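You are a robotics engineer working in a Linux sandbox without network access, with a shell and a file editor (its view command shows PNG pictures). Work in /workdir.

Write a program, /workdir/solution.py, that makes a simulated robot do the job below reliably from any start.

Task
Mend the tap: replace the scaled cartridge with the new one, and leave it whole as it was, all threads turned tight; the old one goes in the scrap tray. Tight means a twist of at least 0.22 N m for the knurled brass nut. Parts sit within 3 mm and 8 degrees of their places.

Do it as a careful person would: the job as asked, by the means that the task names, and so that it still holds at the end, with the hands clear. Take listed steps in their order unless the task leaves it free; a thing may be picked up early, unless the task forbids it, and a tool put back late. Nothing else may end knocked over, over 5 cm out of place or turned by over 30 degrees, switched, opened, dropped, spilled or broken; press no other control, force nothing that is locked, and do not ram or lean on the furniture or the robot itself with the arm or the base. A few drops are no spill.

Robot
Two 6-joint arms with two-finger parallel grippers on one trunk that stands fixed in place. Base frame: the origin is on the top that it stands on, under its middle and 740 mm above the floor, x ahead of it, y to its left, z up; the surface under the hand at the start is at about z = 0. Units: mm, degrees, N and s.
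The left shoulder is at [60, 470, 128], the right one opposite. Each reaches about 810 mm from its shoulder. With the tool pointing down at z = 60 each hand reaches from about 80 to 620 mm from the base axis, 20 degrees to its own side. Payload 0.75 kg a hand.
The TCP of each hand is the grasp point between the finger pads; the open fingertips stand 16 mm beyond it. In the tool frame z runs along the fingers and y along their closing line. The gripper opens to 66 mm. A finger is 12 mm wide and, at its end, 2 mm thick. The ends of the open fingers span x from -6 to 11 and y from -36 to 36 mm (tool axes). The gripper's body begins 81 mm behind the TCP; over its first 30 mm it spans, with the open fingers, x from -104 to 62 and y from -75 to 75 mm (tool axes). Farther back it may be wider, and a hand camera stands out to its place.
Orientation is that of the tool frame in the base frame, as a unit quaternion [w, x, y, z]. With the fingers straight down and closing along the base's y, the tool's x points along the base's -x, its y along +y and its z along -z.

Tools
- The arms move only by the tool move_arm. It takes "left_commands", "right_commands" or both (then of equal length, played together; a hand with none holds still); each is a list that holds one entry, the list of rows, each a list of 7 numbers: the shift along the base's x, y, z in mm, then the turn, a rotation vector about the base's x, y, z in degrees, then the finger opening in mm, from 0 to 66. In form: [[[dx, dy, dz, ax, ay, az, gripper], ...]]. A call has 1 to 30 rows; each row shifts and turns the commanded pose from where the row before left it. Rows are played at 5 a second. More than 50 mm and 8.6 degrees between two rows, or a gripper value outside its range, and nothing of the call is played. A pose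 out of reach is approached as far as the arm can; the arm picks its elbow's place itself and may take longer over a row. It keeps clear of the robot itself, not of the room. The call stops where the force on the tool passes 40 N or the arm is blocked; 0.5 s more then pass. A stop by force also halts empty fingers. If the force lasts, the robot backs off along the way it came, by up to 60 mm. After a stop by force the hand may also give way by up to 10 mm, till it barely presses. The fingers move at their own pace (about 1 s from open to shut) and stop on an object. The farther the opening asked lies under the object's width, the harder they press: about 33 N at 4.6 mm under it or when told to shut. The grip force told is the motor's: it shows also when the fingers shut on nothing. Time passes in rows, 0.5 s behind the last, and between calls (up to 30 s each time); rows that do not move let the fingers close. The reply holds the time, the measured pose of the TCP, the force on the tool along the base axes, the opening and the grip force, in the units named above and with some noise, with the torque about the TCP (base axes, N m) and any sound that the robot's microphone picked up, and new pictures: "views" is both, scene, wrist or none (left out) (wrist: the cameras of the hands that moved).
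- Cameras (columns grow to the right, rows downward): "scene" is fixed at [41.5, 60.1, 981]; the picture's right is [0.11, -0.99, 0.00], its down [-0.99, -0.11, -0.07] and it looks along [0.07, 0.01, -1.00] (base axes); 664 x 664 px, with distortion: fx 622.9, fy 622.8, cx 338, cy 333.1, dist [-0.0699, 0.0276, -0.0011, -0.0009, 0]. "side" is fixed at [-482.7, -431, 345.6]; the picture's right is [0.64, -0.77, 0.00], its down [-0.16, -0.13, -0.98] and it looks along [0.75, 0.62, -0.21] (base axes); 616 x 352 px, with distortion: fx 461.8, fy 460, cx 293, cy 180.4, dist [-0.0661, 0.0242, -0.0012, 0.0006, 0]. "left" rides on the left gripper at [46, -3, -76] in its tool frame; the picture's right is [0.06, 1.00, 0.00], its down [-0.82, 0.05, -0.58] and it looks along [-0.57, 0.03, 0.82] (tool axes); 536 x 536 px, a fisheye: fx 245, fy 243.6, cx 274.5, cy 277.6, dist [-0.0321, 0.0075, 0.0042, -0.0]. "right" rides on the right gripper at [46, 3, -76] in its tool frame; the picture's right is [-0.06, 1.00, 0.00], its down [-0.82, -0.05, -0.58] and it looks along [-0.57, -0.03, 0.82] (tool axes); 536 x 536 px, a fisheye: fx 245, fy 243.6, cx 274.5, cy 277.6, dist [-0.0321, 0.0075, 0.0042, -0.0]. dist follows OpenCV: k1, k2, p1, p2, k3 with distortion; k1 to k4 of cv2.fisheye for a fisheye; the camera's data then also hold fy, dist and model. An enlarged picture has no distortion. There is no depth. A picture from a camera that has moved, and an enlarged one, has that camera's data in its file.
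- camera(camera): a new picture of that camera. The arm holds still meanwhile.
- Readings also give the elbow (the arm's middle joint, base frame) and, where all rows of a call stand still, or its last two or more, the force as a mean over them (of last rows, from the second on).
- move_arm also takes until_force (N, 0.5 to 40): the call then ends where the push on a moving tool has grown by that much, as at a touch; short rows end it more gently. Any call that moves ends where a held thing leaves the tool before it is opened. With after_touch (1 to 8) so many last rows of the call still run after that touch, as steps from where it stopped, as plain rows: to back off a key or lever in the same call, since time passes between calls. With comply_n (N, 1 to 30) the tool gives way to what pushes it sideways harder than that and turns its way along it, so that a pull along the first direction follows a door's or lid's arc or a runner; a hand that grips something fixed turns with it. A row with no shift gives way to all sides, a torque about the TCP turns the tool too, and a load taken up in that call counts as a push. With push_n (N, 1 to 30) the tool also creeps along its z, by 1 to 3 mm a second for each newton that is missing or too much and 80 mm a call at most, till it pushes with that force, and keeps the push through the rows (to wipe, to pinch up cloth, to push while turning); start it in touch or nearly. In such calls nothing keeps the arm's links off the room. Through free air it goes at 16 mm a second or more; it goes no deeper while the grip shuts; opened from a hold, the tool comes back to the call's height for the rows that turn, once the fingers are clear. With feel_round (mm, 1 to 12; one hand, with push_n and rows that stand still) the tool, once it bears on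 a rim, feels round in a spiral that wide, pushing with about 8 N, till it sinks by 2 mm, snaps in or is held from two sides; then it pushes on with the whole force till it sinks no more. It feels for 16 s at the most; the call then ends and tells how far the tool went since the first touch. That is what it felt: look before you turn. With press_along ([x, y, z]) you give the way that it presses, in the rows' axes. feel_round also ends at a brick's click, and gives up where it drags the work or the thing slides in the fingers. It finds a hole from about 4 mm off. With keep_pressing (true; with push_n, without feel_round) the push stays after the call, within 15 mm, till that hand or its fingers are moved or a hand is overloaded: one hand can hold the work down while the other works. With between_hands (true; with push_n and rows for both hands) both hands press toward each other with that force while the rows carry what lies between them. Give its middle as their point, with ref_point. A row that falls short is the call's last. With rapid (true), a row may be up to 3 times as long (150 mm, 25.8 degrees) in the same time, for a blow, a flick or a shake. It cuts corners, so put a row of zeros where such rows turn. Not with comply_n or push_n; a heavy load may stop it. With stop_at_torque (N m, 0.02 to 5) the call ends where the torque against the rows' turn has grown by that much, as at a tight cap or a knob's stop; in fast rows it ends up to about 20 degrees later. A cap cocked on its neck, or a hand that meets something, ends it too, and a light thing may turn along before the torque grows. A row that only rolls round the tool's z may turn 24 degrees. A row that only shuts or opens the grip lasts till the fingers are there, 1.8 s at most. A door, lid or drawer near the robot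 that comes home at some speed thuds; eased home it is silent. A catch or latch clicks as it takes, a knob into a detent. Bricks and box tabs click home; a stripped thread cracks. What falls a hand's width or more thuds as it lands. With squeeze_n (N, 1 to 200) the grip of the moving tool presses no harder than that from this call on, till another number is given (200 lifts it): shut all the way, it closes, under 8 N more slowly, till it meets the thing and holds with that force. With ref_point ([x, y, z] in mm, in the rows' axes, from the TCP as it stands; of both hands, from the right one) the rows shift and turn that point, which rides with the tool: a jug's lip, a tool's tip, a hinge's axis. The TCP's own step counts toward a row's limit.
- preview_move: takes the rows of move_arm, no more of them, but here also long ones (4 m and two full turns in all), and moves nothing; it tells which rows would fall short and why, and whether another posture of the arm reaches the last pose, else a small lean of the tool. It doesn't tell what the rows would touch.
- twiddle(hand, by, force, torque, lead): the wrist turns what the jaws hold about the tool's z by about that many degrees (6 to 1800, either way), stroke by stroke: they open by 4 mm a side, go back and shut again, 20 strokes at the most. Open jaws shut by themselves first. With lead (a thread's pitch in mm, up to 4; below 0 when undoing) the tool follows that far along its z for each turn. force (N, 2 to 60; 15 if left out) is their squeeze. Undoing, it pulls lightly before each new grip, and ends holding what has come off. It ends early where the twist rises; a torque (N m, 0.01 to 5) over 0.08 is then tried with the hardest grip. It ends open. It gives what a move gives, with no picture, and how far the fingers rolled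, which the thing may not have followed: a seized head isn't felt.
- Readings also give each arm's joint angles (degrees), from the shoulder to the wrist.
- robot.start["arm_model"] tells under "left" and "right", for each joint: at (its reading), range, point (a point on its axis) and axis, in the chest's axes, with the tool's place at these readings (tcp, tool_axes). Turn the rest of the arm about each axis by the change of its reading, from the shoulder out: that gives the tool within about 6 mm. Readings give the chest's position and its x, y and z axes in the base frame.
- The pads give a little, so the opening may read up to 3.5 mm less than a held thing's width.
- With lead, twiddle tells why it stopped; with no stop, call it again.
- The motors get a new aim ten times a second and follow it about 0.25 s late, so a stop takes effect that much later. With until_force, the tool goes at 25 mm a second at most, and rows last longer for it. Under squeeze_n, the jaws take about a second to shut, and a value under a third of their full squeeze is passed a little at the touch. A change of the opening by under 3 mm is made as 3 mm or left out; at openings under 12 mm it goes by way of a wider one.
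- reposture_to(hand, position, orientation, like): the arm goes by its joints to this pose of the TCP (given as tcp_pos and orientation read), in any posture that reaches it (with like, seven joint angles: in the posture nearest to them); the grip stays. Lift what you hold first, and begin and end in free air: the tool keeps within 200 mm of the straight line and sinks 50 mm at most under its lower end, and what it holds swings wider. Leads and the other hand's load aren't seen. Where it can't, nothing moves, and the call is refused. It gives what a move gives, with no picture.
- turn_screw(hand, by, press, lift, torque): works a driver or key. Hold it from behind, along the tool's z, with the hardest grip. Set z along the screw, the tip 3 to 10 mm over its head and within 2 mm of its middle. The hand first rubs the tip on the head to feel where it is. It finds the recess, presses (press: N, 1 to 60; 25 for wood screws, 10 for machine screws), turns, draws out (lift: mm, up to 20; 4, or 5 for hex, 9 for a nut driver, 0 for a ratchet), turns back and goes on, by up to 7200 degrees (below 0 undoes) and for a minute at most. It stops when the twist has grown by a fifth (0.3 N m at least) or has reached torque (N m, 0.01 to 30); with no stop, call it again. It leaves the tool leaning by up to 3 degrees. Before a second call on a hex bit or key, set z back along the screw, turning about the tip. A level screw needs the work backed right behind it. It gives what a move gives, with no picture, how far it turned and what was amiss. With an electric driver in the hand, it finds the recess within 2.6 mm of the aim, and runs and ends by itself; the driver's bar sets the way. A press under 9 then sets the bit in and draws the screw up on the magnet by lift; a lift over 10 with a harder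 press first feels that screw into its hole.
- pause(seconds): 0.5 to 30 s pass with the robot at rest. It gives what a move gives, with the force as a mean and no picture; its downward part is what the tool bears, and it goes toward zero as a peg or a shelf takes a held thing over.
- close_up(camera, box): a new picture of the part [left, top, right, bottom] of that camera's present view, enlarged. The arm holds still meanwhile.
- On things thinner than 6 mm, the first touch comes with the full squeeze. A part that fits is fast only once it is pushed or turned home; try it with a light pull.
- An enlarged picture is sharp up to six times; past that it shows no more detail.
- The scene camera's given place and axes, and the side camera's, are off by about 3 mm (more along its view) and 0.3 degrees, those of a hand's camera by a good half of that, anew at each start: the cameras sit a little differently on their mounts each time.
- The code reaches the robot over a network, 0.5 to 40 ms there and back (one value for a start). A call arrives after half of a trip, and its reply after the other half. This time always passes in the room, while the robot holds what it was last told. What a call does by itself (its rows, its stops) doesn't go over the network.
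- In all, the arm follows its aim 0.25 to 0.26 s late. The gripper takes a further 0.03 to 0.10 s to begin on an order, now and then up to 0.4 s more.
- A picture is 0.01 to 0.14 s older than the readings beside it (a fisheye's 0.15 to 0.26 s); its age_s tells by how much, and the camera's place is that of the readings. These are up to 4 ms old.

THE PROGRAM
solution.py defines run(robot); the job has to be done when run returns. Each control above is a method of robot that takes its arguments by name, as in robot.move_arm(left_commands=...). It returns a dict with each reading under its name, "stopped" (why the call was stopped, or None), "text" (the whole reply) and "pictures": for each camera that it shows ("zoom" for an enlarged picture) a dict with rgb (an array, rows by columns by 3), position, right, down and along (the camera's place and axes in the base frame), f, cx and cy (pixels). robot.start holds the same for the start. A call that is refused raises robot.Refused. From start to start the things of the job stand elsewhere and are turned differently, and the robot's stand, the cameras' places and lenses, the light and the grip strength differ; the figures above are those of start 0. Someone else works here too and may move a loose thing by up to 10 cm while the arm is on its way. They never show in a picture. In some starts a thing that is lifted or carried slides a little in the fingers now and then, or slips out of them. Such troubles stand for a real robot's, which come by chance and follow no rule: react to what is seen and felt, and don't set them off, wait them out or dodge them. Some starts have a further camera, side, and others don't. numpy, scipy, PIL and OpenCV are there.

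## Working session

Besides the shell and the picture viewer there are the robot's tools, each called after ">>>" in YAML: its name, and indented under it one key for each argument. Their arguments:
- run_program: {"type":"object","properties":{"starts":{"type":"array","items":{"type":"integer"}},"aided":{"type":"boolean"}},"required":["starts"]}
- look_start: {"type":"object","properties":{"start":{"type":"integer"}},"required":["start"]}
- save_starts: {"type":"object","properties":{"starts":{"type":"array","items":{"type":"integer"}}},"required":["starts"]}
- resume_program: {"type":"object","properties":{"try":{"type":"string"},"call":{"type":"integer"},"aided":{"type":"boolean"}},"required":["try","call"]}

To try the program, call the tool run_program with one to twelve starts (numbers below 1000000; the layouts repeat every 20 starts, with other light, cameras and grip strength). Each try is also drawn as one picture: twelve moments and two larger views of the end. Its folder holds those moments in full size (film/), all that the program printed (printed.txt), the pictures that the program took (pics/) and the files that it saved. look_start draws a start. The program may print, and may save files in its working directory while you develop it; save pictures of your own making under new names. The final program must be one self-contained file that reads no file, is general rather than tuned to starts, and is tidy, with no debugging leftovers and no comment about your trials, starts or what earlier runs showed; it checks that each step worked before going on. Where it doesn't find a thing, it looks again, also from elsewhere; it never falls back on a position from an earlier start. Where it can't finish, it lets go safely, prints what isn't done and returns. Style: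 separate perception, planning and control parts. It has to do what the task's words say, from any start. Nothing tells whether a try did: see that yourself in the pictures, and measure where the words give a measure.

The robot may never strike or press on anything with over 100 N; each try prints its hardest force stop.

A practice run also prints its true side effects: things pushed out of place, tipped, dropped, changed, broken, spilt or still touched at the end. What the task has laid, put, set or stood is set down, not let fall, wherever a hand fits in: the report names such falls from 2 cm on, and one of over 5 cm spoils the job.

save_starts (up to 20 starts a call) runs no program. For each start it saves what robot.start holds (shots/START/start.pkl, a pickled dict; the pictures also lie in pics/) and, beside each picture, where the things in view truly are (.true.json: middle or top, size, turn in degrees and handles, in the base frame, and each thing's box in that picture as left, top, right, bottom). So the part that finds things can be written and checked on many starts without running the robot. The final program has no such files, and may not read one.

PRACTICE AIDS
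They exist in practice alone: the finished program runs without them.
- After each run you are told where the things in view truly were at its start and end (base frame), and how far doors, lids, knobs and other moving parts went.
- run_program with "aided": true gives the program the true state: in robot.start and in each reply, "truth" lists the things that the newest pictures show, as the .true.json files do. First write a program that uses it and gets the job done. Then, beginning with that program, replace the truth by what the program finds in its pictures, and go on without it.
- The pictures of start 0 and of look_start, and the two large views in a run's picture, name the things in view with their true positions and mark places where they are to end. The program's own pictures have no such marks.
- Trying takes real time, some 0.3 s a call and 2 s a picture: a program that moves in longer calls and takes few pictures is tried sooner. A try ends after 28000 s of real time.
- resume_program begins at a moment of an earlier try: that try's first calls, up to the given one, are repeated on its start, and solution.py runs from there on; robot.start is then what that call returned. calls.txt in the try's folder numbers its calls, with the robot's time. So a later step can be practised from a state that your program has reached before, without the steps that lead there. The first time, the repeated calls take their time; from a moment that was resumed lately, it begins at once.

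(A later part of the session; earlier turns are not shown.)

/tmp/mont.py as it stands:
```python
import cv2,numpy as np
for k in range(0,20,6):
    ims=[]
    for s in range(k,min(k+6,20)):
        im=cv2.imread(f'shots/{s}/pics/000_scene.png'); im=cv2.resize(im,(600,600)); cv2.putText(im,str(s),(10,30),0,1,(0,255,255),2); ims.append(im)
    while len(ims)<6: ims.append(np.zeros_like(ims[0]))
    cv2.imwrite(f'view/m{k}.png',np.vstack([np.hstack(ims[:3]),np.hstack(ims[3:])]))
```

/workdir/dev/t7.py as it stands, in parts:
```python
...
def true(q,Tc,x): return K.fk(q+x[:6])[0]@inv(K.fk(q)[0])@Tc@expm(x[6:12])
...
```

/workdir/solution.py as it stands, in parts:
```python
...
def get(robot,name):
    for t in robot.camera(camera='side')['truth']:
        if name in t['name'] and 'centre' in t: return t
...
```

```bash
cd /workdir; ls; ls dev runs; cat dev/base.py; cat dev/efit.py
```

```text
dev
mont.py
pics
runs
shots
solution.py
start0
view
dev:
__pycache__
base.py
bfit.py
cal4.pkl
efit.py
ex.py
models.py
sh.py
t1.py
t2.py
t3.py
t4.py
t5.py
t6.py
t7.py
t8.py

runs:
002_start0
003_start0
004_start4
005_start4
006_start4
007_start4
008_start4
009_start4
010_start4
011_start4
012_start4
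013_start4
014_start4
015_start4
016_start4
017_start4
018_start4
019_start4
020_start4
021_start4
import numpy as np, cv2, pickle, json, os
from scipy.spatial.transform import Rotation as Rot
DOWN=np.diag([-1.,1,-1])
def rz(a): return Rot.from_euler('z',a,degrees=True).as_matrix()
def rv(v): return Rot.from_rotvec(np.asarray(v,float),degrees=True).as_matrix()
def logr(R): return Rot.from_matrix(R).as_rotvec(degrees=True)
def q2R(q): return Rot.from_quat([q[1],q[2],q[3],q[0]]).as_matrix()
def T(R=np.eye(3),p=(0,0,0)):
    M=np.eye(4); M[:3,:3]=R; M[:3,3]=p; return M
def inv(M): return T(M[:3,:3].T,-M[:3,:3].T@M[:3,3])
def app(M,P): return np.asarray(P,float)@M[:3,:3].T+M[:3,3]
def tcp(r,h): return T(q2R(r[h+'_orientation']),r[h+'_tcp_pos'])
class Cam:
    def __init__(s,p):
        s.rgb=p.get('rgb'); R=np.array([p['right'],p['down'],p['along']],float).T
        u,_,v=np.linalg.svd(R); s.T=T(u@v,p['position'])
        s.f=np.array([p['f'],p.get('fy',p['f'])]); s.c=np.array([p['cx'],p['cy']]); s.model=p.get('model'); s.dist=p.get('dist')
    def pix(s,P):
        P=np.asarray(P,float); x,y,z=P[...,0],P[...,1],P[...,2]
        if s.model=='fisheye':
            r=np.hypot(x,y)+1e-12; t=np.arctan2(r,z); k=s.dist; t2=t*t
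            g=t*(1+t2*(k[0]+t2*(k[1]+t2*(k[2]+t2*k[3]))))/r; a,b=x*g,y*g
        else:
            a,b=x/z,y/z
            if s.model:
                k=s.dist; r2=a*a+b*b; g=1+r2*(k[0]+r2*(k[1]+r2*k[4]))
                a,b=a*g+2*k[2]*a*b+k[3]*(r2+2*a*a),b*g+k[2]*(r2+2*b*b)+2*k[3]*a*b
        return np.stack([a,b],-1)*s.f+s.c
    def proj(s,P,Tc=None): return s.pix(app(inv(s.T if Tc is None else Tc),P))
    def ray(s,uv):
        d=(np.asarray(uv,float)-s.c)/s.f
        if s.model=='fisheye':
            rd=np.linalg.norm(d,axis=-1)+1e-12; t=rd.copy(); k=s.dist
            for _ in range(10):
                t2=t*t; t=rd/(1+t2*(k[0]+t2*(k[1]+t2*(k[2]+t2*k[3]))))
            return np.concatenate([d*(np.sin(t)/rd)[...,None],np.cos(t)[...,None]],-1)
        a=d.copy(); one=np.ones(d.shape[:-1]+(1,))
        if s.model:
            for _ in range(10): a=a+d-(s.pix(np.concatenate([a,one],-1))-s.c)/s.f
        v=np.concatenate([a,one],-1); return v/np.linalg.norm(v,axis=-1,keepdims=True)
    def onz(s,uv,z,Tc=None):
        Tc=s.T if Tc is None else Tc
        d=s.ray(uv)@Tc[:3,:3].T; return Tc[:3,3]+d*((z-Tc[2,3])/d[...,2])[...,None]
def loadpic(path):
    p=json.load(open(path+'.json')); p['rgb']=cv2.imread(path+'.png')[...,::-1].copy(); return Cam(p)
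class Arm:
    def __init__(s,robot,h):
        s.robot=robot; s.h=h; s.r=robot.start; s.cmd=tcp(s.r,h); s.g=s.r[h+'_opening']; s.g=min(s.g,66)
    @property
    def T(s): return tcp(s.r,s.h)
    def rows(s,rows,**k):
        s.r=s.robot.move_arm(**{s.h+'_commands':[[list(map(float,x)) for x in rows]]},**k); return s.r
    def shift(s,d,w=(0,0,0),n=None,still=0,**k):
        d=np.array(d,float); w=np.array(w,float)
        n=n or max(1,int(np.ceil(max(np.linalg.norm(d)/35,np.linalg.norm(w)/8))))
        return s.rows([[*(d/n),*(w/n),s.g]]*n+[[0,0,0,0,0,0,s.g]]*still,**k)
    def to(s,M,**k):
        d=M[:3,3]-s.cmd[:3,3]; w=logr(M[:3,:3]@s.cmd[:3,:3].T); s.cmd=M.copy()
        return s.shift(d,w,**k)
    def say(s,tag=''):
        r=s.r;h=s.h
        print(tag,'t',r.get('time'),'p',r[h+'_tcp_pos'],'w',np.round(logr(s.T[:3,:3]@DOWN.T),2),'F',r[h+'_wrist_force'],'M',r[h+'_wrist_torque'],'o',r[h+'_opening'],r[h+'_finger_force'],'stop',r['stopped'])
        ex={k:v for k,v in r.items() if not k.startswith(('left','right','chest')) and k not in('stopped','text','time','truth','pictures')}
        if ex: print('    ',ex)
class Kin:
    IDX=[0,1,3,4,5,6]
    def __init__(s,start,h):
        m=start['arm_model'][h]; i=s.IDX; s.at=np.array(m['at'])[i]; s.pt=np.array(m['point'])[i]+start['chest position']; a=np.array(m['axis'])[i]; s.ax=a/np.linalg.norm(a,axis=1)[:,None]
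        s.range=np.array(m['range'])[i]; u,_,v=np.linalg.svd(np.array(m['tool_axes']).T); s.home=T(u@v,np.array(m['tcp'])+start['chest position'])
    def fk(s,q):
        M=np.eye(4); A=[];P=[]
        for a,p,d in zip(s.ax,s.pt,q-s.at):
            A.append(M[:3,:3]@a); P.append(app(M,p)); R=rv(a*d); M=M@T(R,p-R@p)
        M=M@s.home; A=np.array(A); return M,np.vstack([np.radians(np.cross(A,M[:3,3]-np.array(P))).T,A.T])
    def ik(s,M,q):
        q=np.array(q,float)
        for _ in range(30):
            C,J=s.fk(q); e=np.r_[M[:3,3]-C[:3,3],logr(M[:3,:3]@C[:3,:3].T)]; d=np.linalg.solve(J,e); q+=d*min(1,20/abs(d).max()) if abs(d).max()>0 else 0
            if abs(d).max()<1e-4: break
        return q
from base import *
from scipy.ndimage import map_coordinates
def expm(x): return T(rv(x[3:]),x[:3])
def logm(M): return np.r_[M[:3,3],logr(M[:3,:3])]
ANY,WARM,BLUE,RED,GREY,DARK=range(6)
CUES=np.array([[0,0,0],[1,-.3,-.7],[-.8,-.2,1],[1,-.8,-.2],[0,0,0],[-.33,-.33,-.33]])
class Rim:
    def __init__(s,r,z,cue=ANY,at=(0,0),n=60,sign=1,name=None): s.r,s.z,s.cue,s.at,s.n,s.sign,s.name=r,z,cue,at,n,sign,name
    def trace(s,eye):
        a=np.linspace(0,2*np.pi,s.n,endpoint=False); u=np.c_[np.cos(a),np.sin(a),0*a]
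        return u*s.r+[*s.at,s.z],np.c_[-u[:,1],u[:,0],0*a],u*s.sign
class Wall:
    def __init__(s,r,z0,z1,cue=ANY,n=10,name=None): s.r,s.z0,s.z1,s.cue,s.n,s.name=r,z0,z1,cue,n,name
    def trace(s,eye):
        d=np.hypot(*eye[:2])
        if d<s.r*1.05: return [np.zeros((0,3))]*3
        a=np.repeat(np.arctan2(eye[1],eye[0])+np.array([-1,1])*np.arccos(s.r/d),s.n); u=np.c_[np.cos(a),np.sin(a),0*a]
        p=u*s.r; p[:,2]=np.tile(np.linspace(s.z0,s.z1,s.n),2)
        return p,np.tile([0,0,1.],(2*s.n,1)),u
class Side:
    def __init__(s,ax,sg,h,l,z0,z1,cue,n=30,name=None): s.__dict__.update(locals())
    def trace(s,eye):
        p=np.zeros((s.n,3)); p[:,s.ax]=s.sg*s.h; p[:,1-s.ax]=np.linspace(-.93,.93,s.n)*s.l; p[:,2]=s.z0 if eye[s.ax]*s.sg>s.h else s.z1
        t=np.zeros((s.n,3)); t[:,1-s.ax]=1; o=np.zeros((s.n,3)); o[:,s.ax]=s.sg
        return p,t,o
def lathe(zs,ro,ri=None):
    def f(Q):
        r=np.hypot(Q[...,0],Q[...,1]); z=Q[...,2]
        m=r<np.interp(z,zs,ro,-1,-1)-0.4
        return m&(z<zs[-1]-0.3) if ri is None else m&(r>np.interp(z,zs,ri)+0.4)&(z<zs[-1]-0.3)
    return f
def box(lo,hi): return lambda Q:((Q>lo)&(Q<hi)).all(-1)
class Model:
    def __init__(s,edges,solids): s.edges,s.solids=edges,solids
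    def __add__(s,o): return Model(s.edges+o.edges,s.solids+o.solids)
    def outline(s,eye,extra=()):
        tr=[e.trace(eye) for e in s.edges]; P,Tn,O=[np.concatenate(x) for x in zip(*tr)]
        g=np.concatenate([np.full(len(t[0]),i) for i,t in enumerate(tr)])
        d=eye-P; L=np.linalg.norm(d,axis=1); st=np.r_[np.arange(.6,10,.6),np.arange(10,200,2.)]
        Q=P+(d/L[:,None])*np.minimum(st[:,None],L)[...,None]; ok=np.ones(len(P),bool)
        for f in list(s.solids)+list(extra): ok&=~f(Q).any(0)
        return P[ok],Tn[ok],O[ok],g[ok]
def smooth(c):
    if not hasattr(c,'sm'): c.sm=cv2.GaussianBlur(c.rgb.astype(np.float32),(0,0),0.7)
    return c.sm
def peaks(c,uv,n,cue,reach,K=4):
    R=int(np.ceil(reach.max()))+3; s=np.arange(-R,R+.1,.5); t=np.c_[-n[:,1],n[:,0]]
    pr=0
    for k in(-1.5,0,1.5):
        G=(uv[:,None]+s[None,:,None]*n[:,None]+k*t[:,None]).astype(np.float32)
        pr=pr+cv2.remap(smooth(c),G[...,0],G[...,1],cv2.INTER_LINEAR,borderMode=cv2.BORDER_REPLICATE)/3
    lum=pr.mean(-1); lo=cv2.blur(lum,(13,1))+12
    gr=(pr[:,:-4]-pr[:,4:])/lo[:,2:-2,None]; s=s[2:-2]; gl=gr.mean(-1)
    mag=np.sqrt(gl**2+6*((gr-gl[...,None])**2).sum(-1))
    ch=pr/(lum[...,None]+12); dch=((ch[:,:-4]-ch[:,4:])*CUES[cue][:,None]).sum(-1)
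    col=np.isin(cue,(WARM,BLUE,RED))[:,None]
    mag=np.where(col,np.maximum(dch,0),mag); mag=np.where((cue==DARK)[:,None],np.maximum(-gl,0),mag)
    a,b,e=mag[:,:-2],mag[:,1:-1],mag[:,2:]; s=s[1:-1]
    v=np.where((b>a)&(b>=e)&(abs(s)<=reach[:,None]),b,0); i=np.argsort(-v,1)[:,:K]; tk=lambda x:np.take_along_axis(x,i,1)
    pos=s[i]+.25*np.clip((tk(a)-tk(e))/(tk(a)-2*tk(b)+tk(e)-1e-9),-1,1); v=tk(v)
    return pos,v**2/(v**2+0.07**2)
def gather(cams,model,M,cov,extra=(),floor=2.,cap=22):
    eye=inv(M)[:3,3]; P,Tn,O,g=model.outline(eye,extra); cue=np.array([e.cue for e in model.edges])[g]; out=[]
    for c in cams:
        f=lambda X:c.pix(app(M,X)); uv=f(P); H,W=c.rgb.shape[:2]
        ok=(uv>3).all(1)&(uv<[W-4,H-4]).all(1)&(app(M,P)[:,2]>10)
        if c.model=='fisheye': ok&=np.linalg.norm(uv-c.c,axis=1)<262
        if not ok.any(): continue
        p,uv=P[ok],uv[ok]; t=f(p+.05*Tn[ok])-uv; t/=np.linalg.norm(t,axis=1)[:,None]+1e-12; n=np.c_[-t[:,1],t[:,0]]
        n*=np.where(((f(p+.05*O[ok])-uv)*n).sum(1)<0,-1,1)[:,None]
        G=np.stack([((f(p+.01*e)-uv)*n).sum(1)/.01 for e in np.eye(3)],1); J=np.c_[G,np.radians(np.cross(p,G))]
        reach=np.clip(2.5*np.sqrt(((J@cov)*J).sum(1)),floor,cap)
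        pos,st=peaks(c,uv,n,cue[ok],reach); out.append((J,pos,st,g[ok],O[ok],uv,n))
    return [np.concatenate(x) for x in zip(*out)] if out else None
def solve(J,pos,st,e0,info,starts,sigs,noise=1.0):
    X=starts
    for sg in sigs:
        r=pos[None]-(X@J.T)[...,None]; l=st[None]*np.exp(-.5*(r/sg)**2); w=l/(l.sum(-1,keepdims=True)+0.15)
        W=w.sum(-1)/max(noise,sg)**2; b=(w*pos[None]).sum(-1)/max(noise,sg)**2
        H=np.einsum('mi,ij,ik->mjk',W,J,J,optimize=True)+info; X=np.linalg.solve(H,(b@J-info@e0)[...,None])[...,0]
    r=pos[None]-(X@J.T)[...,None]; l=(st[None]*np.exp(-.5*(r/sg)**2)).max(-1); d=X+e0
    k=np.argmax(l.sum(1)-((d@info)*d).sum(1)); return X[k],H[k]-info,l[k]
def fit(cams,model,M,cov,extra=(),tries=48):
    M0=M; info=np.linalg.inv(cov); rng=np.random.default_rng(0); search=cov
    for rnd in range(3):
        D=gather(cams,model,M,search,extra,floor=(4,4,2.5)[rnd])
        if D is None: return M,np.zeros((6,6)),0,None
        st=np.vstack([np.zeros(6),rng.multivariate_normal(np.zeros(6),search,tries if rnd==0 else 8)]) if rnd<2 else np.zeros((1,6))
        x,H,l=solve(*D[:3],logm(inv(M0)@M),info,st,[(5,4,3,3,2,2,1.5,1.5,1,1,1),(2,2,1.5,1,1,.8,.8),(1,.8,.7,.7,.7)][rnd])
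        M=M@expm(x); search=np.linalg.inv(H/25+info)
    return M,H,l.mean(),D
def draw(c,model,M,S=1,im=None,col=(255,0,255),extra=()):
    if im is None: im=cv2.resize(c.rgb[...,::-1],None,fx=S,fy=S,interpolation=cv2.INTER_CUBIC)
    P=model.outline(inv(M)[:3,3],extra)[0]
    for u in c.pix(app(M,P)):
        if np.all(abs(u)<5000): cv2.circle(im,tuple(np.round(((u+.5)*S-.5)*8).astype(int)),6,col,-1,cv2.LINE_AA,3)
    return im
def bundle(views,fixed=(),prior=0.05):
    """views: (cams, model, M). Prints the radial and height corrections of each named edge."""
    names=sorted({e.name for _,m,_ in views for e in m.edges if e.name}); n=len(names); rows=[]
    for v,(cams,m,M) in enumerate(views):
        J,pos,st,g,O,uv,nn=gather(cams,m,M,np.eye(6)*1e-4,floor=3); A=np.zeros((len(J),2*n+6*len(views))); A[:,2*n+6*v:2*n+6*v+6]=J
        for i,e in enumerate(m.edges):
            if e.name:
                k=names.index(e.name); s=g==i; A[s,2*k]=(J[s,:3]*O[s]).sum(1)*getattr(e,'sign',1); A[s,2*k+1]=J[s,2]
        rows.append((A,pos,st))
    A,pos,st=[np.concatenate(x) for x in zip(*rows)]; info=np.eye(A.shape[1])*prior
    for f in fixed: info[2*names.index(f[0])+f[1],2*names.index(f[0])+f[1]]=1e6
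    x=np.zeros(A.shape[1])
    for sg in(2,1.5,1.5,1,1,1,.7,.7,.7,.5,.5):
        r=pos-(A@x)[:,None]; l=st*np.exp(-.5*(r/sg)**2); w=l/(l.sum(-1,keepdims=True)+0.15); W=w.sum(1)
        H=A.T@(A*W[:,None])+info; x=np.linalg.solve(H,A.T@(w*pos).sum(1))
    sd=np.sqrt(np.diag(np.linalg.inv(H)))*.5
    for k,nm in enumerate(names):
        s=A[:,2*k]!=0; print(f'{nm:10s} dr {x[2*k]:6.2f} ±{sd[2*k]:.2f} dz {x[2*k+1]:6.2f} ±{sd[2*k+1]:.2f} support {l.max(1)[s].mean():.2f} n {s.sum()}')
    return dict(zip(names,x[:2*n].reshape(-1,2))),x[2*n:].reshape(-1,6)
def update(models,res):
    done=set()
    for m in models:
        for e in m.edges:
            if e.name in res and id(e) not in done:
                done.add(id(e)); dr,dz=res[e.name]
                if isinstance(e,Rim): e.r+=dr; e.z+=dz
                elif isinstance(e,Wall): e.r+=dr
                elif isinstance(e,Side): e.h+=dr; e.z1+=dz
def show(models):
    seen=set()
    for m in models:
        for e in m.edges:
            if e.name and e.name not in seen:
                seen.add(e.name); print(e.name,*[f'{k}={getattr(e,k):.2f}' for k in('r','z','h','z1') if hasattr(e,k)],end='; ')
    print()
```

```bash
cd /workdir; cat dev/models.py; cat dev/ex.py; cat dev/t7.py; cat mont.py; cat dev/sh.py
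```

```text
from efit import *
BOARD=Model([Side(0,s,45,60,.4,7.6,WARM,name='bx') for s in(-1,1)]+[Side(1,s,60,45,.4,7.6,WARM,name='by') for s in(-1,1)]
  +[Rim(3.5,11,ANY,(i*33,j*48),10,name='screw') for i in(-1,1) for j in(-1,1)]+[Rim(29,11,ANY,name='flange')],
  [lathe([8,58],[26,26]),lambda Q:(abs(Q[...,0])<17)&(Q[...,1]>0)&(Q[...,1]<125)&(abs(Q[...,2]-38-.2*Q[...,1])<16)])
DOME=Model([Rim(27,106,name='dome_sh')],[lathe([58,107,116],[26,26,18])])
LEVER=Model([Rim(16,144,name='lev_top'),Rim(20,118,name='lev_bot')],[lathe([117,139,145],[20,20,16.5]),box([-14,12,128],[14,88,157])])
from base import *
import sys
np.set_printoptions(precision=2,suppress=True,linewidth=170)
class X(Arm):
    ER=rv([-1.2,-2.05,-1.7]); EP=np.array([-3.3,-6.6,-0.4])
    @property
    def true(s): M=s.T; return T(s.ER@M[:3,:3],M[:3,3]+s.EP)
    def go(s,p,yaw=None,R=None,tol=0.7,n=6,**k):
        R=rz(yaw)@DOWN if R is None else R
        for i in range(n):
            M=s.true; d=np.array(p)-M[:3,3]; w=logr(R@M[:3,:3].T)
            if np.linalg.norm(d[:2])<tol and abs(d[2])<tol*1.5 and np.linalg.norm(w)<tol: break
            g=1 if i==0 else 0.7
            s.shift(d*g,w*g,still=1,**k)
            if s.r['stopped']: break
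        s.st(f'go({i})')
    def st(s,tag=''):
        r=s.r;h=s.h;M=s.true; z=M[:3,2]
        print(f"{tag} t{r.get('time')} p{M[:3,3]} tilt{np.degrees(z[:2])} yaw {np.degrees(np.arctan2(-M[1,0],-M[0,0])):.1f} F{r[h+'_wrist_force']} M{r[h+'_wrist_torque']} o{r[h+'_opening']} f{r[h+'_finger_force']}",r['stopped'] or '')
        ex=[l for l in r['text'].split('\n') if not l.startswith(('left','right','chest','time','stop'))]
        if ex: print('     >>',ex)
    def grip(s,g,**k):
        s.g=g; s.rows([[0,0,0,0,0,0,g]]*3,**k); s.st('grip')
    def zoom(s,cam,P,half,tag=None):
        c=Cam(s.robot.camera(camera=cam)['pictures'][cam]) if cam in('left','right') or cam not in CAMS else CAMS[cam]
        CAMS[cam]=c
        uv=c.proj(P); H,W=c.rgb.shape[:2]; hy=half*H/W
        b=[max(0,uv[0]-half),max(0,uv[1]-hy),min(W-1,uv[0]+half),min(H-1,uv[1]+hy)]
        r=s.robot.close_up(camera=cam,box=[int(x) for x in b]); z=r['pictures']['zoom']
        SHOTS.append(dict(tag=tag,cam=cam,zoom=z,full=c,r={k:v for k,v in s.r.items() if k!='pictures'},truth=r.get('truth'))); pickle.dump(SHOTS,open('shots.pkl','wb'))
        return r
    def truth(s,r=None,skip=('leaflet','tray')):
        r=r or s.robot.camera(camera='scene')
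        for t in r['truth']:
            if not any(k in t['name'] for k in skip): print('   T',t['name'],t.get('centre'),t['size'],'yaw',t['yaw'],'tilt',t.get('tilt'),t.get('foot_top_z'),{k:v for k,v in t.items() if k not in('name','centre','size','yaw','tilt','foot_top_z')} or '')
CAMS={}; SHOTS=[]
def resume(robot):
    r=robot.pause(seconds=0.5); robot.start.update(r)
    L=X(robot,'left'); R=X(robot,'right')
    for a in(L,R):
        if r[a.h+'_finger_force']>3: a.g=0
    return L,R
def put(L,x,y,h,yaw,g):
    L.go([x,y,L.true[2,3]],yaw,n=1); L.go([x,y,h+10],yaw,n=3)
    L.shift([0,0,-20],n=10,until_force=6); L.st('touch'); L.grip(g); L.shift([0,0,50]); L.g=66
from models import *
from scipy.optimize import least_squares
np.set_printoptions(precision=2,suppress=True,linewidth=170)
D=pickle.load(open('../runs/004_start4/data.pkl','rb')); tap=T(p=[*D['tap'][:2],0]); K=Kin(D['start'],'left')
LEVER=Model([Rim(16,144,name='lev_top'),Rim(20,118,name='lev_bot')],[lathe([117,139,144],[20,20,16]),box([-14,12,128],[14,88,157])])
m=BOARD+DOME+LEVER
for it in range(3):
  V=[];obs=[]
  for d in D['data']:
    f,z=Cam(d['fish']),Cam(d['zoom']); Tt=tcp(d['r'],'left')
    Tc=T(rv([-1.1,-2.3,-1.7])@Tt[:3,:3],Tt[:3,3]+[-2,-6.5,-1.7])@inv(Tt)@f.T
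    M2,H,sup,_=fit([z],m,inv(Tc)@tap,np.diag([2,2,3,1,1,1.])**2)
    V.append(([z],m,M2)); obs.append((np.array(d['r']['left_joint angles'])[K.IDX],z.T,M2,H,d['tag'],Tt))
  res,_=bundle(V,[('bx',1),('by',1),('by',0),('lev_bot',0)],prior=1); update([m],res); show([m])
def true(q,Tc,x): return K.fk(q+x[:6])[0]@inv(K.fk(q)[0])@Tc@expm(x[6:12])
def raw(x): return [logm(inv(M)@inv(true(q,Tc,x))@T(rz(x[14]),[x[12],x[13],0])) for q,Tc,M,H,*_ in obs]
def res(x):
    out=[x[:6]/3,x[6:9]/1.8,x[9:12]/.2,(x[12:14]-tap[:2,3])/3]
    for e,o in zip(raw(x),obs):
        C=np.linalg.inv(o[3]+1e-6*np.eye(6))+np.diag([.3,.3,.3,.1,.1,.1])**2; out.append(np.linalg.solve(np.linalg.cholesky(C),e))
    return np.concatenate(out)
x=np.zeros(15); x[12:14]=tap[:2,3]; s=least_squares(res,x); print(s.x, np.sqrt(np.diag(np.linalg.inv(s.jac.T@s.jac))))
for e,o in zip(raw(s.x),obs): print(o[4],e,'at 130:',e[:3]+np.cross(np.radians(e[3:]),[0,0,130]),np.sqrt(np.diag(np.linalg.inv(o[3]))))
print(inv(obs[0][5])@obs[0][1])
pickle.dump(s.x,open('cal4.pkl','wb'))
import sys,cv2,numpy as np
def montage(files,out,cols=3,size=500,labels=None):
    ims=[]
    for i,f in enumerate(files):
        im=cv2.imread(f) if isinstance(f,str) else f
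        s=size/max(im.shape[:2]); im=cv2.resize(im,None,fx=s,fy=s,interpolation=cv2.INTER_AREA if s<1 else cv2.INTER_CUBIC)
        c=np.zeros((size,size,3),np.uint8); c[:im.shape[0],:im.shape[1]]=im[:size,:size]
        cv2.putText(c,labels[i] if labels else (f.split('/')[-1][:-4] if isinstance(f,str) else str(i)),(5,18),0,0.55,(0,255,255),1); ims.append(c)
    while len(ims)%cols: ims.append(np.zeros_like(ims[0]))
    cv2.imwrite(out,np.vstack([np.hstack(ims[i:i+cols]) for i in range(0,len(ims),cols)]))
if __name__=='__main__':
    montage(sys.argv[4:],sys.argv[1],int(sys.argv[2]),int(sys.argv[3]))
import sys,glob,pickle; sys.path.insert(0,'/workdir'); sys.path.insert(0,'/workdir/dev'); import mont,cv2,os
if os.path.exists('/workdir/view/b.png'): os.remove('/workdir/view/b.png')
d=sorted(glob.glob('/workdir/runs/*'))[-1]; S=pickle.load(open(d+'/shots.pkl','rb')); ims=[];lb=[]
for s in S:
    if s['cam'] in('left','right') and len(sys.argv)>3: ims.append(s['full'].rgb[...,::-1].copy()); lb.append('')
    ims.append(s['zoom']['rgb'][...,::-1].copy()); lb.append(str(s['tag']))
mont.montage(ims,'/workdir/view/b.png',int(sys.argv[1]),int(sys.argv[2]),lb)
```

```bash
cd /workdir; cat shots/4/pics/000_scene.true.json; cat dev/t6.py; cat dev/t8.py; cat solution.py; ls runs/021_start4 runs/021_start4/pics | head -30
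```

```text
{"time_s": 0.0, "things": [{"name": "cartridge", "centre": [280.0, -47.0, 43.0], "size": [35.0, 38.0, 86.0], "yaw": -145.0, "tilt": 0, "foot_top_z": [0.0, 86.0], "box": [333, 291, 350, 315]}, {"name": "chrome dome cover", "centre": [221.0, 50.0, 87.0], "size": [52.0, 52.0, 58.0], "yaw": -180.0, "tilt": 0, "foot_top_z": [58.0, 116.0], "box": [296, 325, 324, 356]}, {"name": "chrome tap lever", "centre": [221.0, 82.0, 135.0], "size": [40.0, 104.0, 37.0], "yaw": -180.0, "tilt": 0, "foot_top_z": [117.0, 154.0], "box": [261, 320, 318, 353]}, {"name": "scrap tray", "top": [211.0, -273.0, 4.0], "size": [136.0, 96.0], "yaw": -92.0}, {"name": "tap leaflet", "centre": [439.0, 258.0, 133.0], "size": [420.0, 193.0, 265.0], "yaw": -83.0, "tilt": 0, "foot_top_z": [0.0, 265.0], "box": [11, 162, 288, 377]}, {"name": "scrap tray", "centre": [211.0, -273.0, 15.0], "size": [150.0, 110.0, 30.0], "yaw": -92.0, "tilt": 0, "foot_top_z": [0.0, 30.0], "box": [411, 257, 494, 326]}]}from base import *
import sys; sys.path.insert(0,'..'); import mont
ims=[]
for S in range(20):
    st=pickle.load(open(f'../shots/{S}/start.pkl','rb')); c=Cam(st['pictures']['scene'])
    xs=np.arange(640,-200,-2.2); ys=np.arange(420,-420,-2.2); X,Y=np.meshgrid(xs,ys,indexing='ij')
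    uv=c.proj(np.stack([X,Y,0*X],-1)).astype(np.float32); im=cv2.remap(c.rgb[...,::-1],uv[...,0],uv[...,1],cv2.INTER_LINEAR)
    for t in json.load(open(f'../shots/{S}/pics/000_scene.true.json'))['things']:
        if 'leaflet' in t['name']:
            P=np.array([[-1,-1],[1,-1],[1,1],[-1,1]])*np.array(t['size'][:2])/2@rz(t['yaw'])[:2,:2].T+t['centre'][:2]
            cv2.polylines(im,[np.c_[(420-P[:,1])/2.2,(640-P[:,0])/2.2].astype(np.int32)],True,(255,0,255),1)
    ims.append(im); print(S,np.round(c.T[:3,3]),st['left_tcp_pos'],st['right_tcp_pos'])
mont.montage(ims,'../view/b.png',5,382)
from base import *
np.set_printoptions(precision=2,suppress=True,linewidth=190)
def lc(rgb):
    f=np.log(np.asarray(rgb,float)+6); return np.stack([f[...,0]-f[...,1],f[...,2]-f[...,1],f.mean(-1)],-1)
def samp(c,P):
    uv=np.round(c.proj(P)).astype(int); uv=np.clip(uv,0,np.array(c.rgb.shape[1::-1])-1); return np.median(lc(cv2.GaussianBlur(c.rgb,(0,0),.8)[uv[:,1],uv[:,0]]),0)
def mode(c):
    L=lc(cv2.GaussianBlur(c.rgb,(0,0),1.5)).reshape(-1,3); L=L[(L[:,2]>3.7)&(L[:,0]<-.08)]
    h,a,b=np.histogram2d(L[:,0],L[:,1],50,[[-1,1],[-1,1]]); i,j=np.unravel_index(cv2.GaussianBlur(h,(0,0),1).argmax(),h.shape)
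    return np.median(L[np.hypot(L[:,0]-a[i]-.02,L[:,1]-b[j]-.02)<.1],0)
rng=np.random.default_rng(0)
for S in range(20):
    st=pickle.load(open(f'../shots/{S}/start.pkl','rb')); c=Cam(st['pictures']['scene']); t={x['name']:x for x in json.load(open(f'../shots/{S}/pics/000_scene.true.json'))['things'] if 'centre' in x}
    m=mode(c); g=lambda n,d,s: samp(c,np.array([*t[n]['centre'][:2],0])+(np.array(d)+rng.uniform(-1,1,(60,3))*s)@rz(t[n]['yaw']).T)-m
    print(S,'tab',m,'wood',g('chrome dome cover',[0,45,8],[40,8,0]),'red',g('scrap tray',[0,0,10],[50,30,0]),'blue',g('cartridge',[0,0,40],[12,12,0]),'paper',g('tap leaflet',[0,-80,30],[200,3,0]),'L',mode(Cam(st['pictures']['left'])),'R',mode(Cam(st['pictures']['right'])))
g=lambda r,i: pickle.load(open(f'../runs/{r:03d}_start4/shots.pkl','rb'))[i]['zoom']['rgb']
def at(r,i,pts):
    im=g(r,i); s=536/470; m=mode(Cam(dict(pickle.load(open(f'../runs/{r:03d}_start4/shots.pkl','rb'))[i]['zoom'])))
    print((r,i),m,{k:tuple(np.round(lc(cv2.GaussianBlur(im,(0,0),2)[int(v[1]*s),int(v[0]*s)])-m,2).tolist()) for k,v in pts.items()})
at(7,0,dict(top=(240,300),top2=(240,360),wall=(240,220),handle=(240,430),finger=(60,340)))
at(8,0,dict(cone=(230,220),cone2=(160,260),ring=(230,262),hole=(230,300),finger=(50,330)))
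at(10,0,dict(nut=(180,290),wall=(245,200),paper=(30,350),woodshade=(400,60)))
at(10,1,dict(ring=(220,260),boss=(220,310),wood=(220,60),stem=(220,370),collar=(150,200)))
import sys; sys.path.insert(0,'/workdir/dev')
from ex import *
def get(robot,name):
    for t in robot.camera(camera='side')['truth']:
        if name in t['name'] and 'centre' in t: return t
def pr(robot,name):
    t=get(robot,name); print('    T',name,t and (t['centre'],t['yaw'],t['tilt'],t['foot_top_z'])); return t
def spiral(L,r,wrist,n=29,per=8,**k):
    a=np.arange(n+1)*2*np.pi/per; rr=np.minimum(r*np.arange(n+1)/(n*.7),r); rr[-1]=0
    P=rr[:,None]*np.c_[np.cos(a),np.sin(a)]; D=np.diff(P,axis=0); w=np.degrees(1/200)*wrist
    L.rows([[*d,0,d[1]*w,-d[0]*w,0,L.g] for d in D],**k); L.st('spiral')
def run(robot):
    L,R=resume(robot); x,y=221,50; dx,dy=0,2
    L.go([x+dx,y+dy,170],88,n=3,tol=.6); L.go([x+dx,y+dy,162],88,n=1,tol=.6); L.go([x+dx,y+dy,155],88,n=1,tol=.6);  pr(robot,'lever')
    L.shift([0,0,-10],n=10,until_force=3); L.st('down'); pr(robot,'lever')
    for i in range(3):
        spiral(L,3.5,0,push_n=2); pr(robot,'lever')
        if L.true[2,3]<139: break
    else: return
    for f in (4,8,12,16,20,24):
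        L.rows([[0,0,0,0,0,0,0]]*5,push_n=f); L.st(f'push {f}'); pr(robot,'lever')
        if 'heard' in L.r['text']: break
    print({k:v for k,v in L.r.items() if k not in('text','pictures','truth') and not k.startswith(('left','right'))})
    L.rows([[0,0,0,0,0,0,0]]*5,push_n=1); L.st(f'relax'); pr(robot,'lever')
    L.grip(60); L.shift([0,0,60]); pr(robot,'lever')
    L.zoom('side',[x,y,125],40,'lever down')
runs/021_start4:
calls.txt
film
film.png
pics
printed.txt
shots.pkl
solution.py

runs/021_start4/pics:
528_side.json
528_side.png
530_side.json
530_side.png
532_side.json
532_side.png
534_side.json
534_side.png
536_side.json
536_side.png
538_side.json
538_side.png
540_side.json
540_side.png
542_side.json
542_side.png
544_side.json
544_side.png
547_side.json
547_side.png
```

View /workdir/start0/pics/000_scene.png

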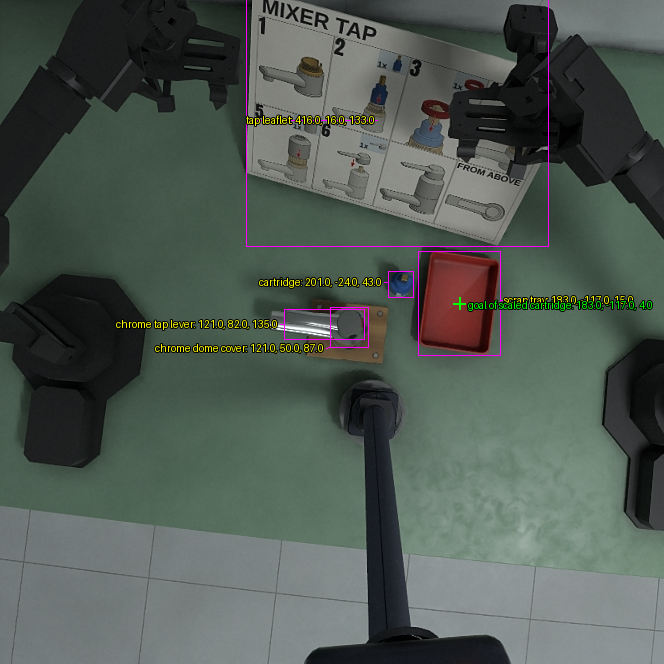

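View /workdir/start0/pics/000_side.png

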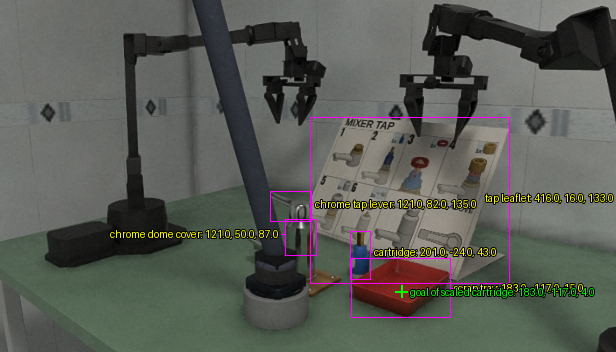

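```bash
cd /workdir/dev; rm -f ../view/b.png; python t6.py; cd ..; python - <<'E'
import json
for S in range(20):
    t=json.load(open(f'shots/{S}/pics/000_scene.true.json'))['things']
    print(S,[(x['name'][:9],[int(v) for v in (x.get('centre') or x.get('top'))[:2]],int(x['yaw'])) for x in t if 'lever' not in x['name']])
E
```

```text
0 [ 42.  60. 981.] [361.1, 273.8, 266.8] [335.5, -106.9, 264.7]
1 [-152. -159. 1030.] [283.3, 52.1, 264.6] [300.2, -186.1, 266.5]
2 [  46.  118. 1058.] [322.1, 145.0, 266.0] [305.6, -176.4, 266.5]
3 [ 346.   82. 1203.] [274.8, 223.2, 329.0] [300.5, -470.0, 324.3]
4 [ -52.  117. 1048.] [309.8, 171.6, 266.0] [321.5, -144.0, 265.6]
5 [-290.  204. 1410.] [360.0, 294.0, 267.1] [279.2, -68.8, 265.2]
6 [-104.   97. 1111.] [301.7, 326.1, 299.1] [300.3, -469.1, 324.1]
7 [  82.  121. 1052.] [287.0, 28.4, 264.7] [384.8, -323.4, 266.5]
8 [-131.  172. 1048.] [317.5, 272.9, 267.1] [284.5, -42.3, 264.6]
9 [ -30.  142. 1024.] [316.9, 273.5, 267.1] [282.8, -52.7, 265.0]
10 [ -83.  -33. 1087.] [307.2, 284.2, 309.2] [300.6, -469.8, 324.3]
11 [-208. -102. 1055.] [306.0, 177.0, 266.2] [277.5, -77.8, 298.4]
12 [-311.   68. 1386.] [314.8, 324.2, 305.3] [300.1, -469.7, 323.9]
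13 [104. 296. 988.] [274.8, 224.0, 318.8] [284.7, -41.4, 264.8]
14 [  99.  156. 1023.] [326.7, 135.9, 265.3] [298.8, -189.5, 267.1]
15 [ -8.  81. 994.] [319.5, 150.8, 266.0] [281.8, -56.5, 264.8]
16 [  30. -184. 1017.] [328.3, 131.8, 265.4] [327.9, -129.6, 265.2]
17 [-310.  -47. 1427.] [338.4, 398.1, 267.6] [300.3, -469.9, 324.3]
18 [ 14. 261. 988.] [310.1, 169.9, 266.5] [336.6, -104.2, 265.0]
19 [  -5.  -31. 1096.] [328.6, 258.8, 267.1] [300.3, -469.1, 324.0]
0 [('cartridge', [201, -24], 81), ('chrome do', [121, 50], -180), ('scrap tra', [183, -117], -2), ('tap leafl', [416, 16], -100), ('scrap tra', [183, -117], -2)]
1 [('cartridge', [251, -23], 18), ('chrome do', [121, 0], -180), ('scrap tra', [68, -247], -55), ('tap leafl', [428, 90], -96), ('scrap tra', [68, -247], -55)]
2 [('cartridge', [120, -122], -86), ('chrome do', [271, 50], -180), ('scrap tra', [248, -272], -91), ('scrap tra', [248, -272], -91), ('tap leafl', [577, 22], -102)]
3 [('cartridge', [189, -22], 65), ('chrome do', [221, 100], -180), ('scrap tra', [258, -172], -111), ('tap leafl', [522, 313], -108), ('scrap tra', [258, -172], -111)]
4 [('cartridge', [280, -47], -145), ('chrome do', [221, 50], -180), ('scrap tra', [211, -273], -92), ('tap leafl', [439, 258], -83), ('scrap tra', [211, -273], -92)]
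5 [('cartridge', [119, -29], -45), ('chrome do', [271, 100], -180), ('scrap tra', [377, -146], -125), ('tap leafl', [488, 309], -99), ('scrap tra', [377, -146], -125)]
6 [('cartridge', [158, -1], -128), ('chrome do', [121, 100], -180), ('scrap tra', [123, -162], -89), ('tap leafl', [460, 332], -69)]
7 [('cartridge', [194, -145], 36), ('chrome do', [221, 0], -180), ('scrap tra', [224, -308], -108), ('tap leafl', [441, 103], -108), ('scrap tra', [224, -308], -108)]
8 [('cartridge', [149, 88], -117), ('chrome do', [271, 100], -180), ('scrap tra', [267, -133], -81), ('tap leafl', [495, 309], -90), ('scrap tra', [267, -133], -81)]
9 [('cartridge', [207, 20], 7), ('chrome do', [271, 100], -180), ('scrap tra', [349, -110], 83), ('scrap tra', [349, -110], 83), ('tap leafl', [609, 193], -96)]
10 [('cartridge', [302, 137], 23), ('chrome do', [171, 100], -180), ('scrap tra', [116, -171], 125), ('tap leafl', [464, 115], -90)]
11 [('cartridge', [5, -92], 13), ('chrome do', [171, 50], -180), ('scrap tra', [276, -134], -55), ('tap leafl', [446, 267], -82), ('scrap tra', [276, -134], -55)]
12 [('cartridge', [285, 149], -146), ('chrome do', [171, 100], -180), ('scrap tra', [112, -143], -68), ('tap leafl', [468, 133], -95)]
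13 [('cartridge', [174, 118], 171), ('chrome do', [271, 100], -180), ('scrap tra', [288, -104], 24), ('scrap tra', [288, -104], 24), ('tap leafl', [507, 155], -90)]
14 [('cartridge', [385, -82], -154), ('chrome do', [271, 0], -180), ('scrap tra', [249, -162], 5), ('scrap tra', [249, -162], 5), ('tap leafl', [528, 210], -88)]
15 [('cartridge', [106, -45], 159), ('chrome do', [221, 50], -180), ('scrap tra', [276, -107], -93), ('tap leafl', [463, 79], -89), ('scrap tra', [276, -107], -93)]
16 [('cartridge', [332, -26], -69), ('chrome do', [271, 50], -180), ('scrap tra', [190, -223], -89), ('scrap tra', [190, -223], -89), ('tap leafl', [655, 32], -86)]
17 [('cartridge', [45, 216], 125), ('chrome do', [121, 100], -180), ('scrap tra', [46, -159], -62), ('tap leafl', [501, 192], -85)]
18 [('cartridge', [284, 207], 99), ('chrome do', [221, 50], -180), ('scrap tra', [187, -234], -67), ('tap leafl', [575, 178], -78), ('scrap tra', [187, -234], -67)]
19 [('cartridge', [330, 35], 45), ('chrome do', [221, 100], -180), ('scrap tra', [274, -94], 179), ('tap leafl', [528, 119], -108), ('scrap tra', [274, -94], 179)]
```

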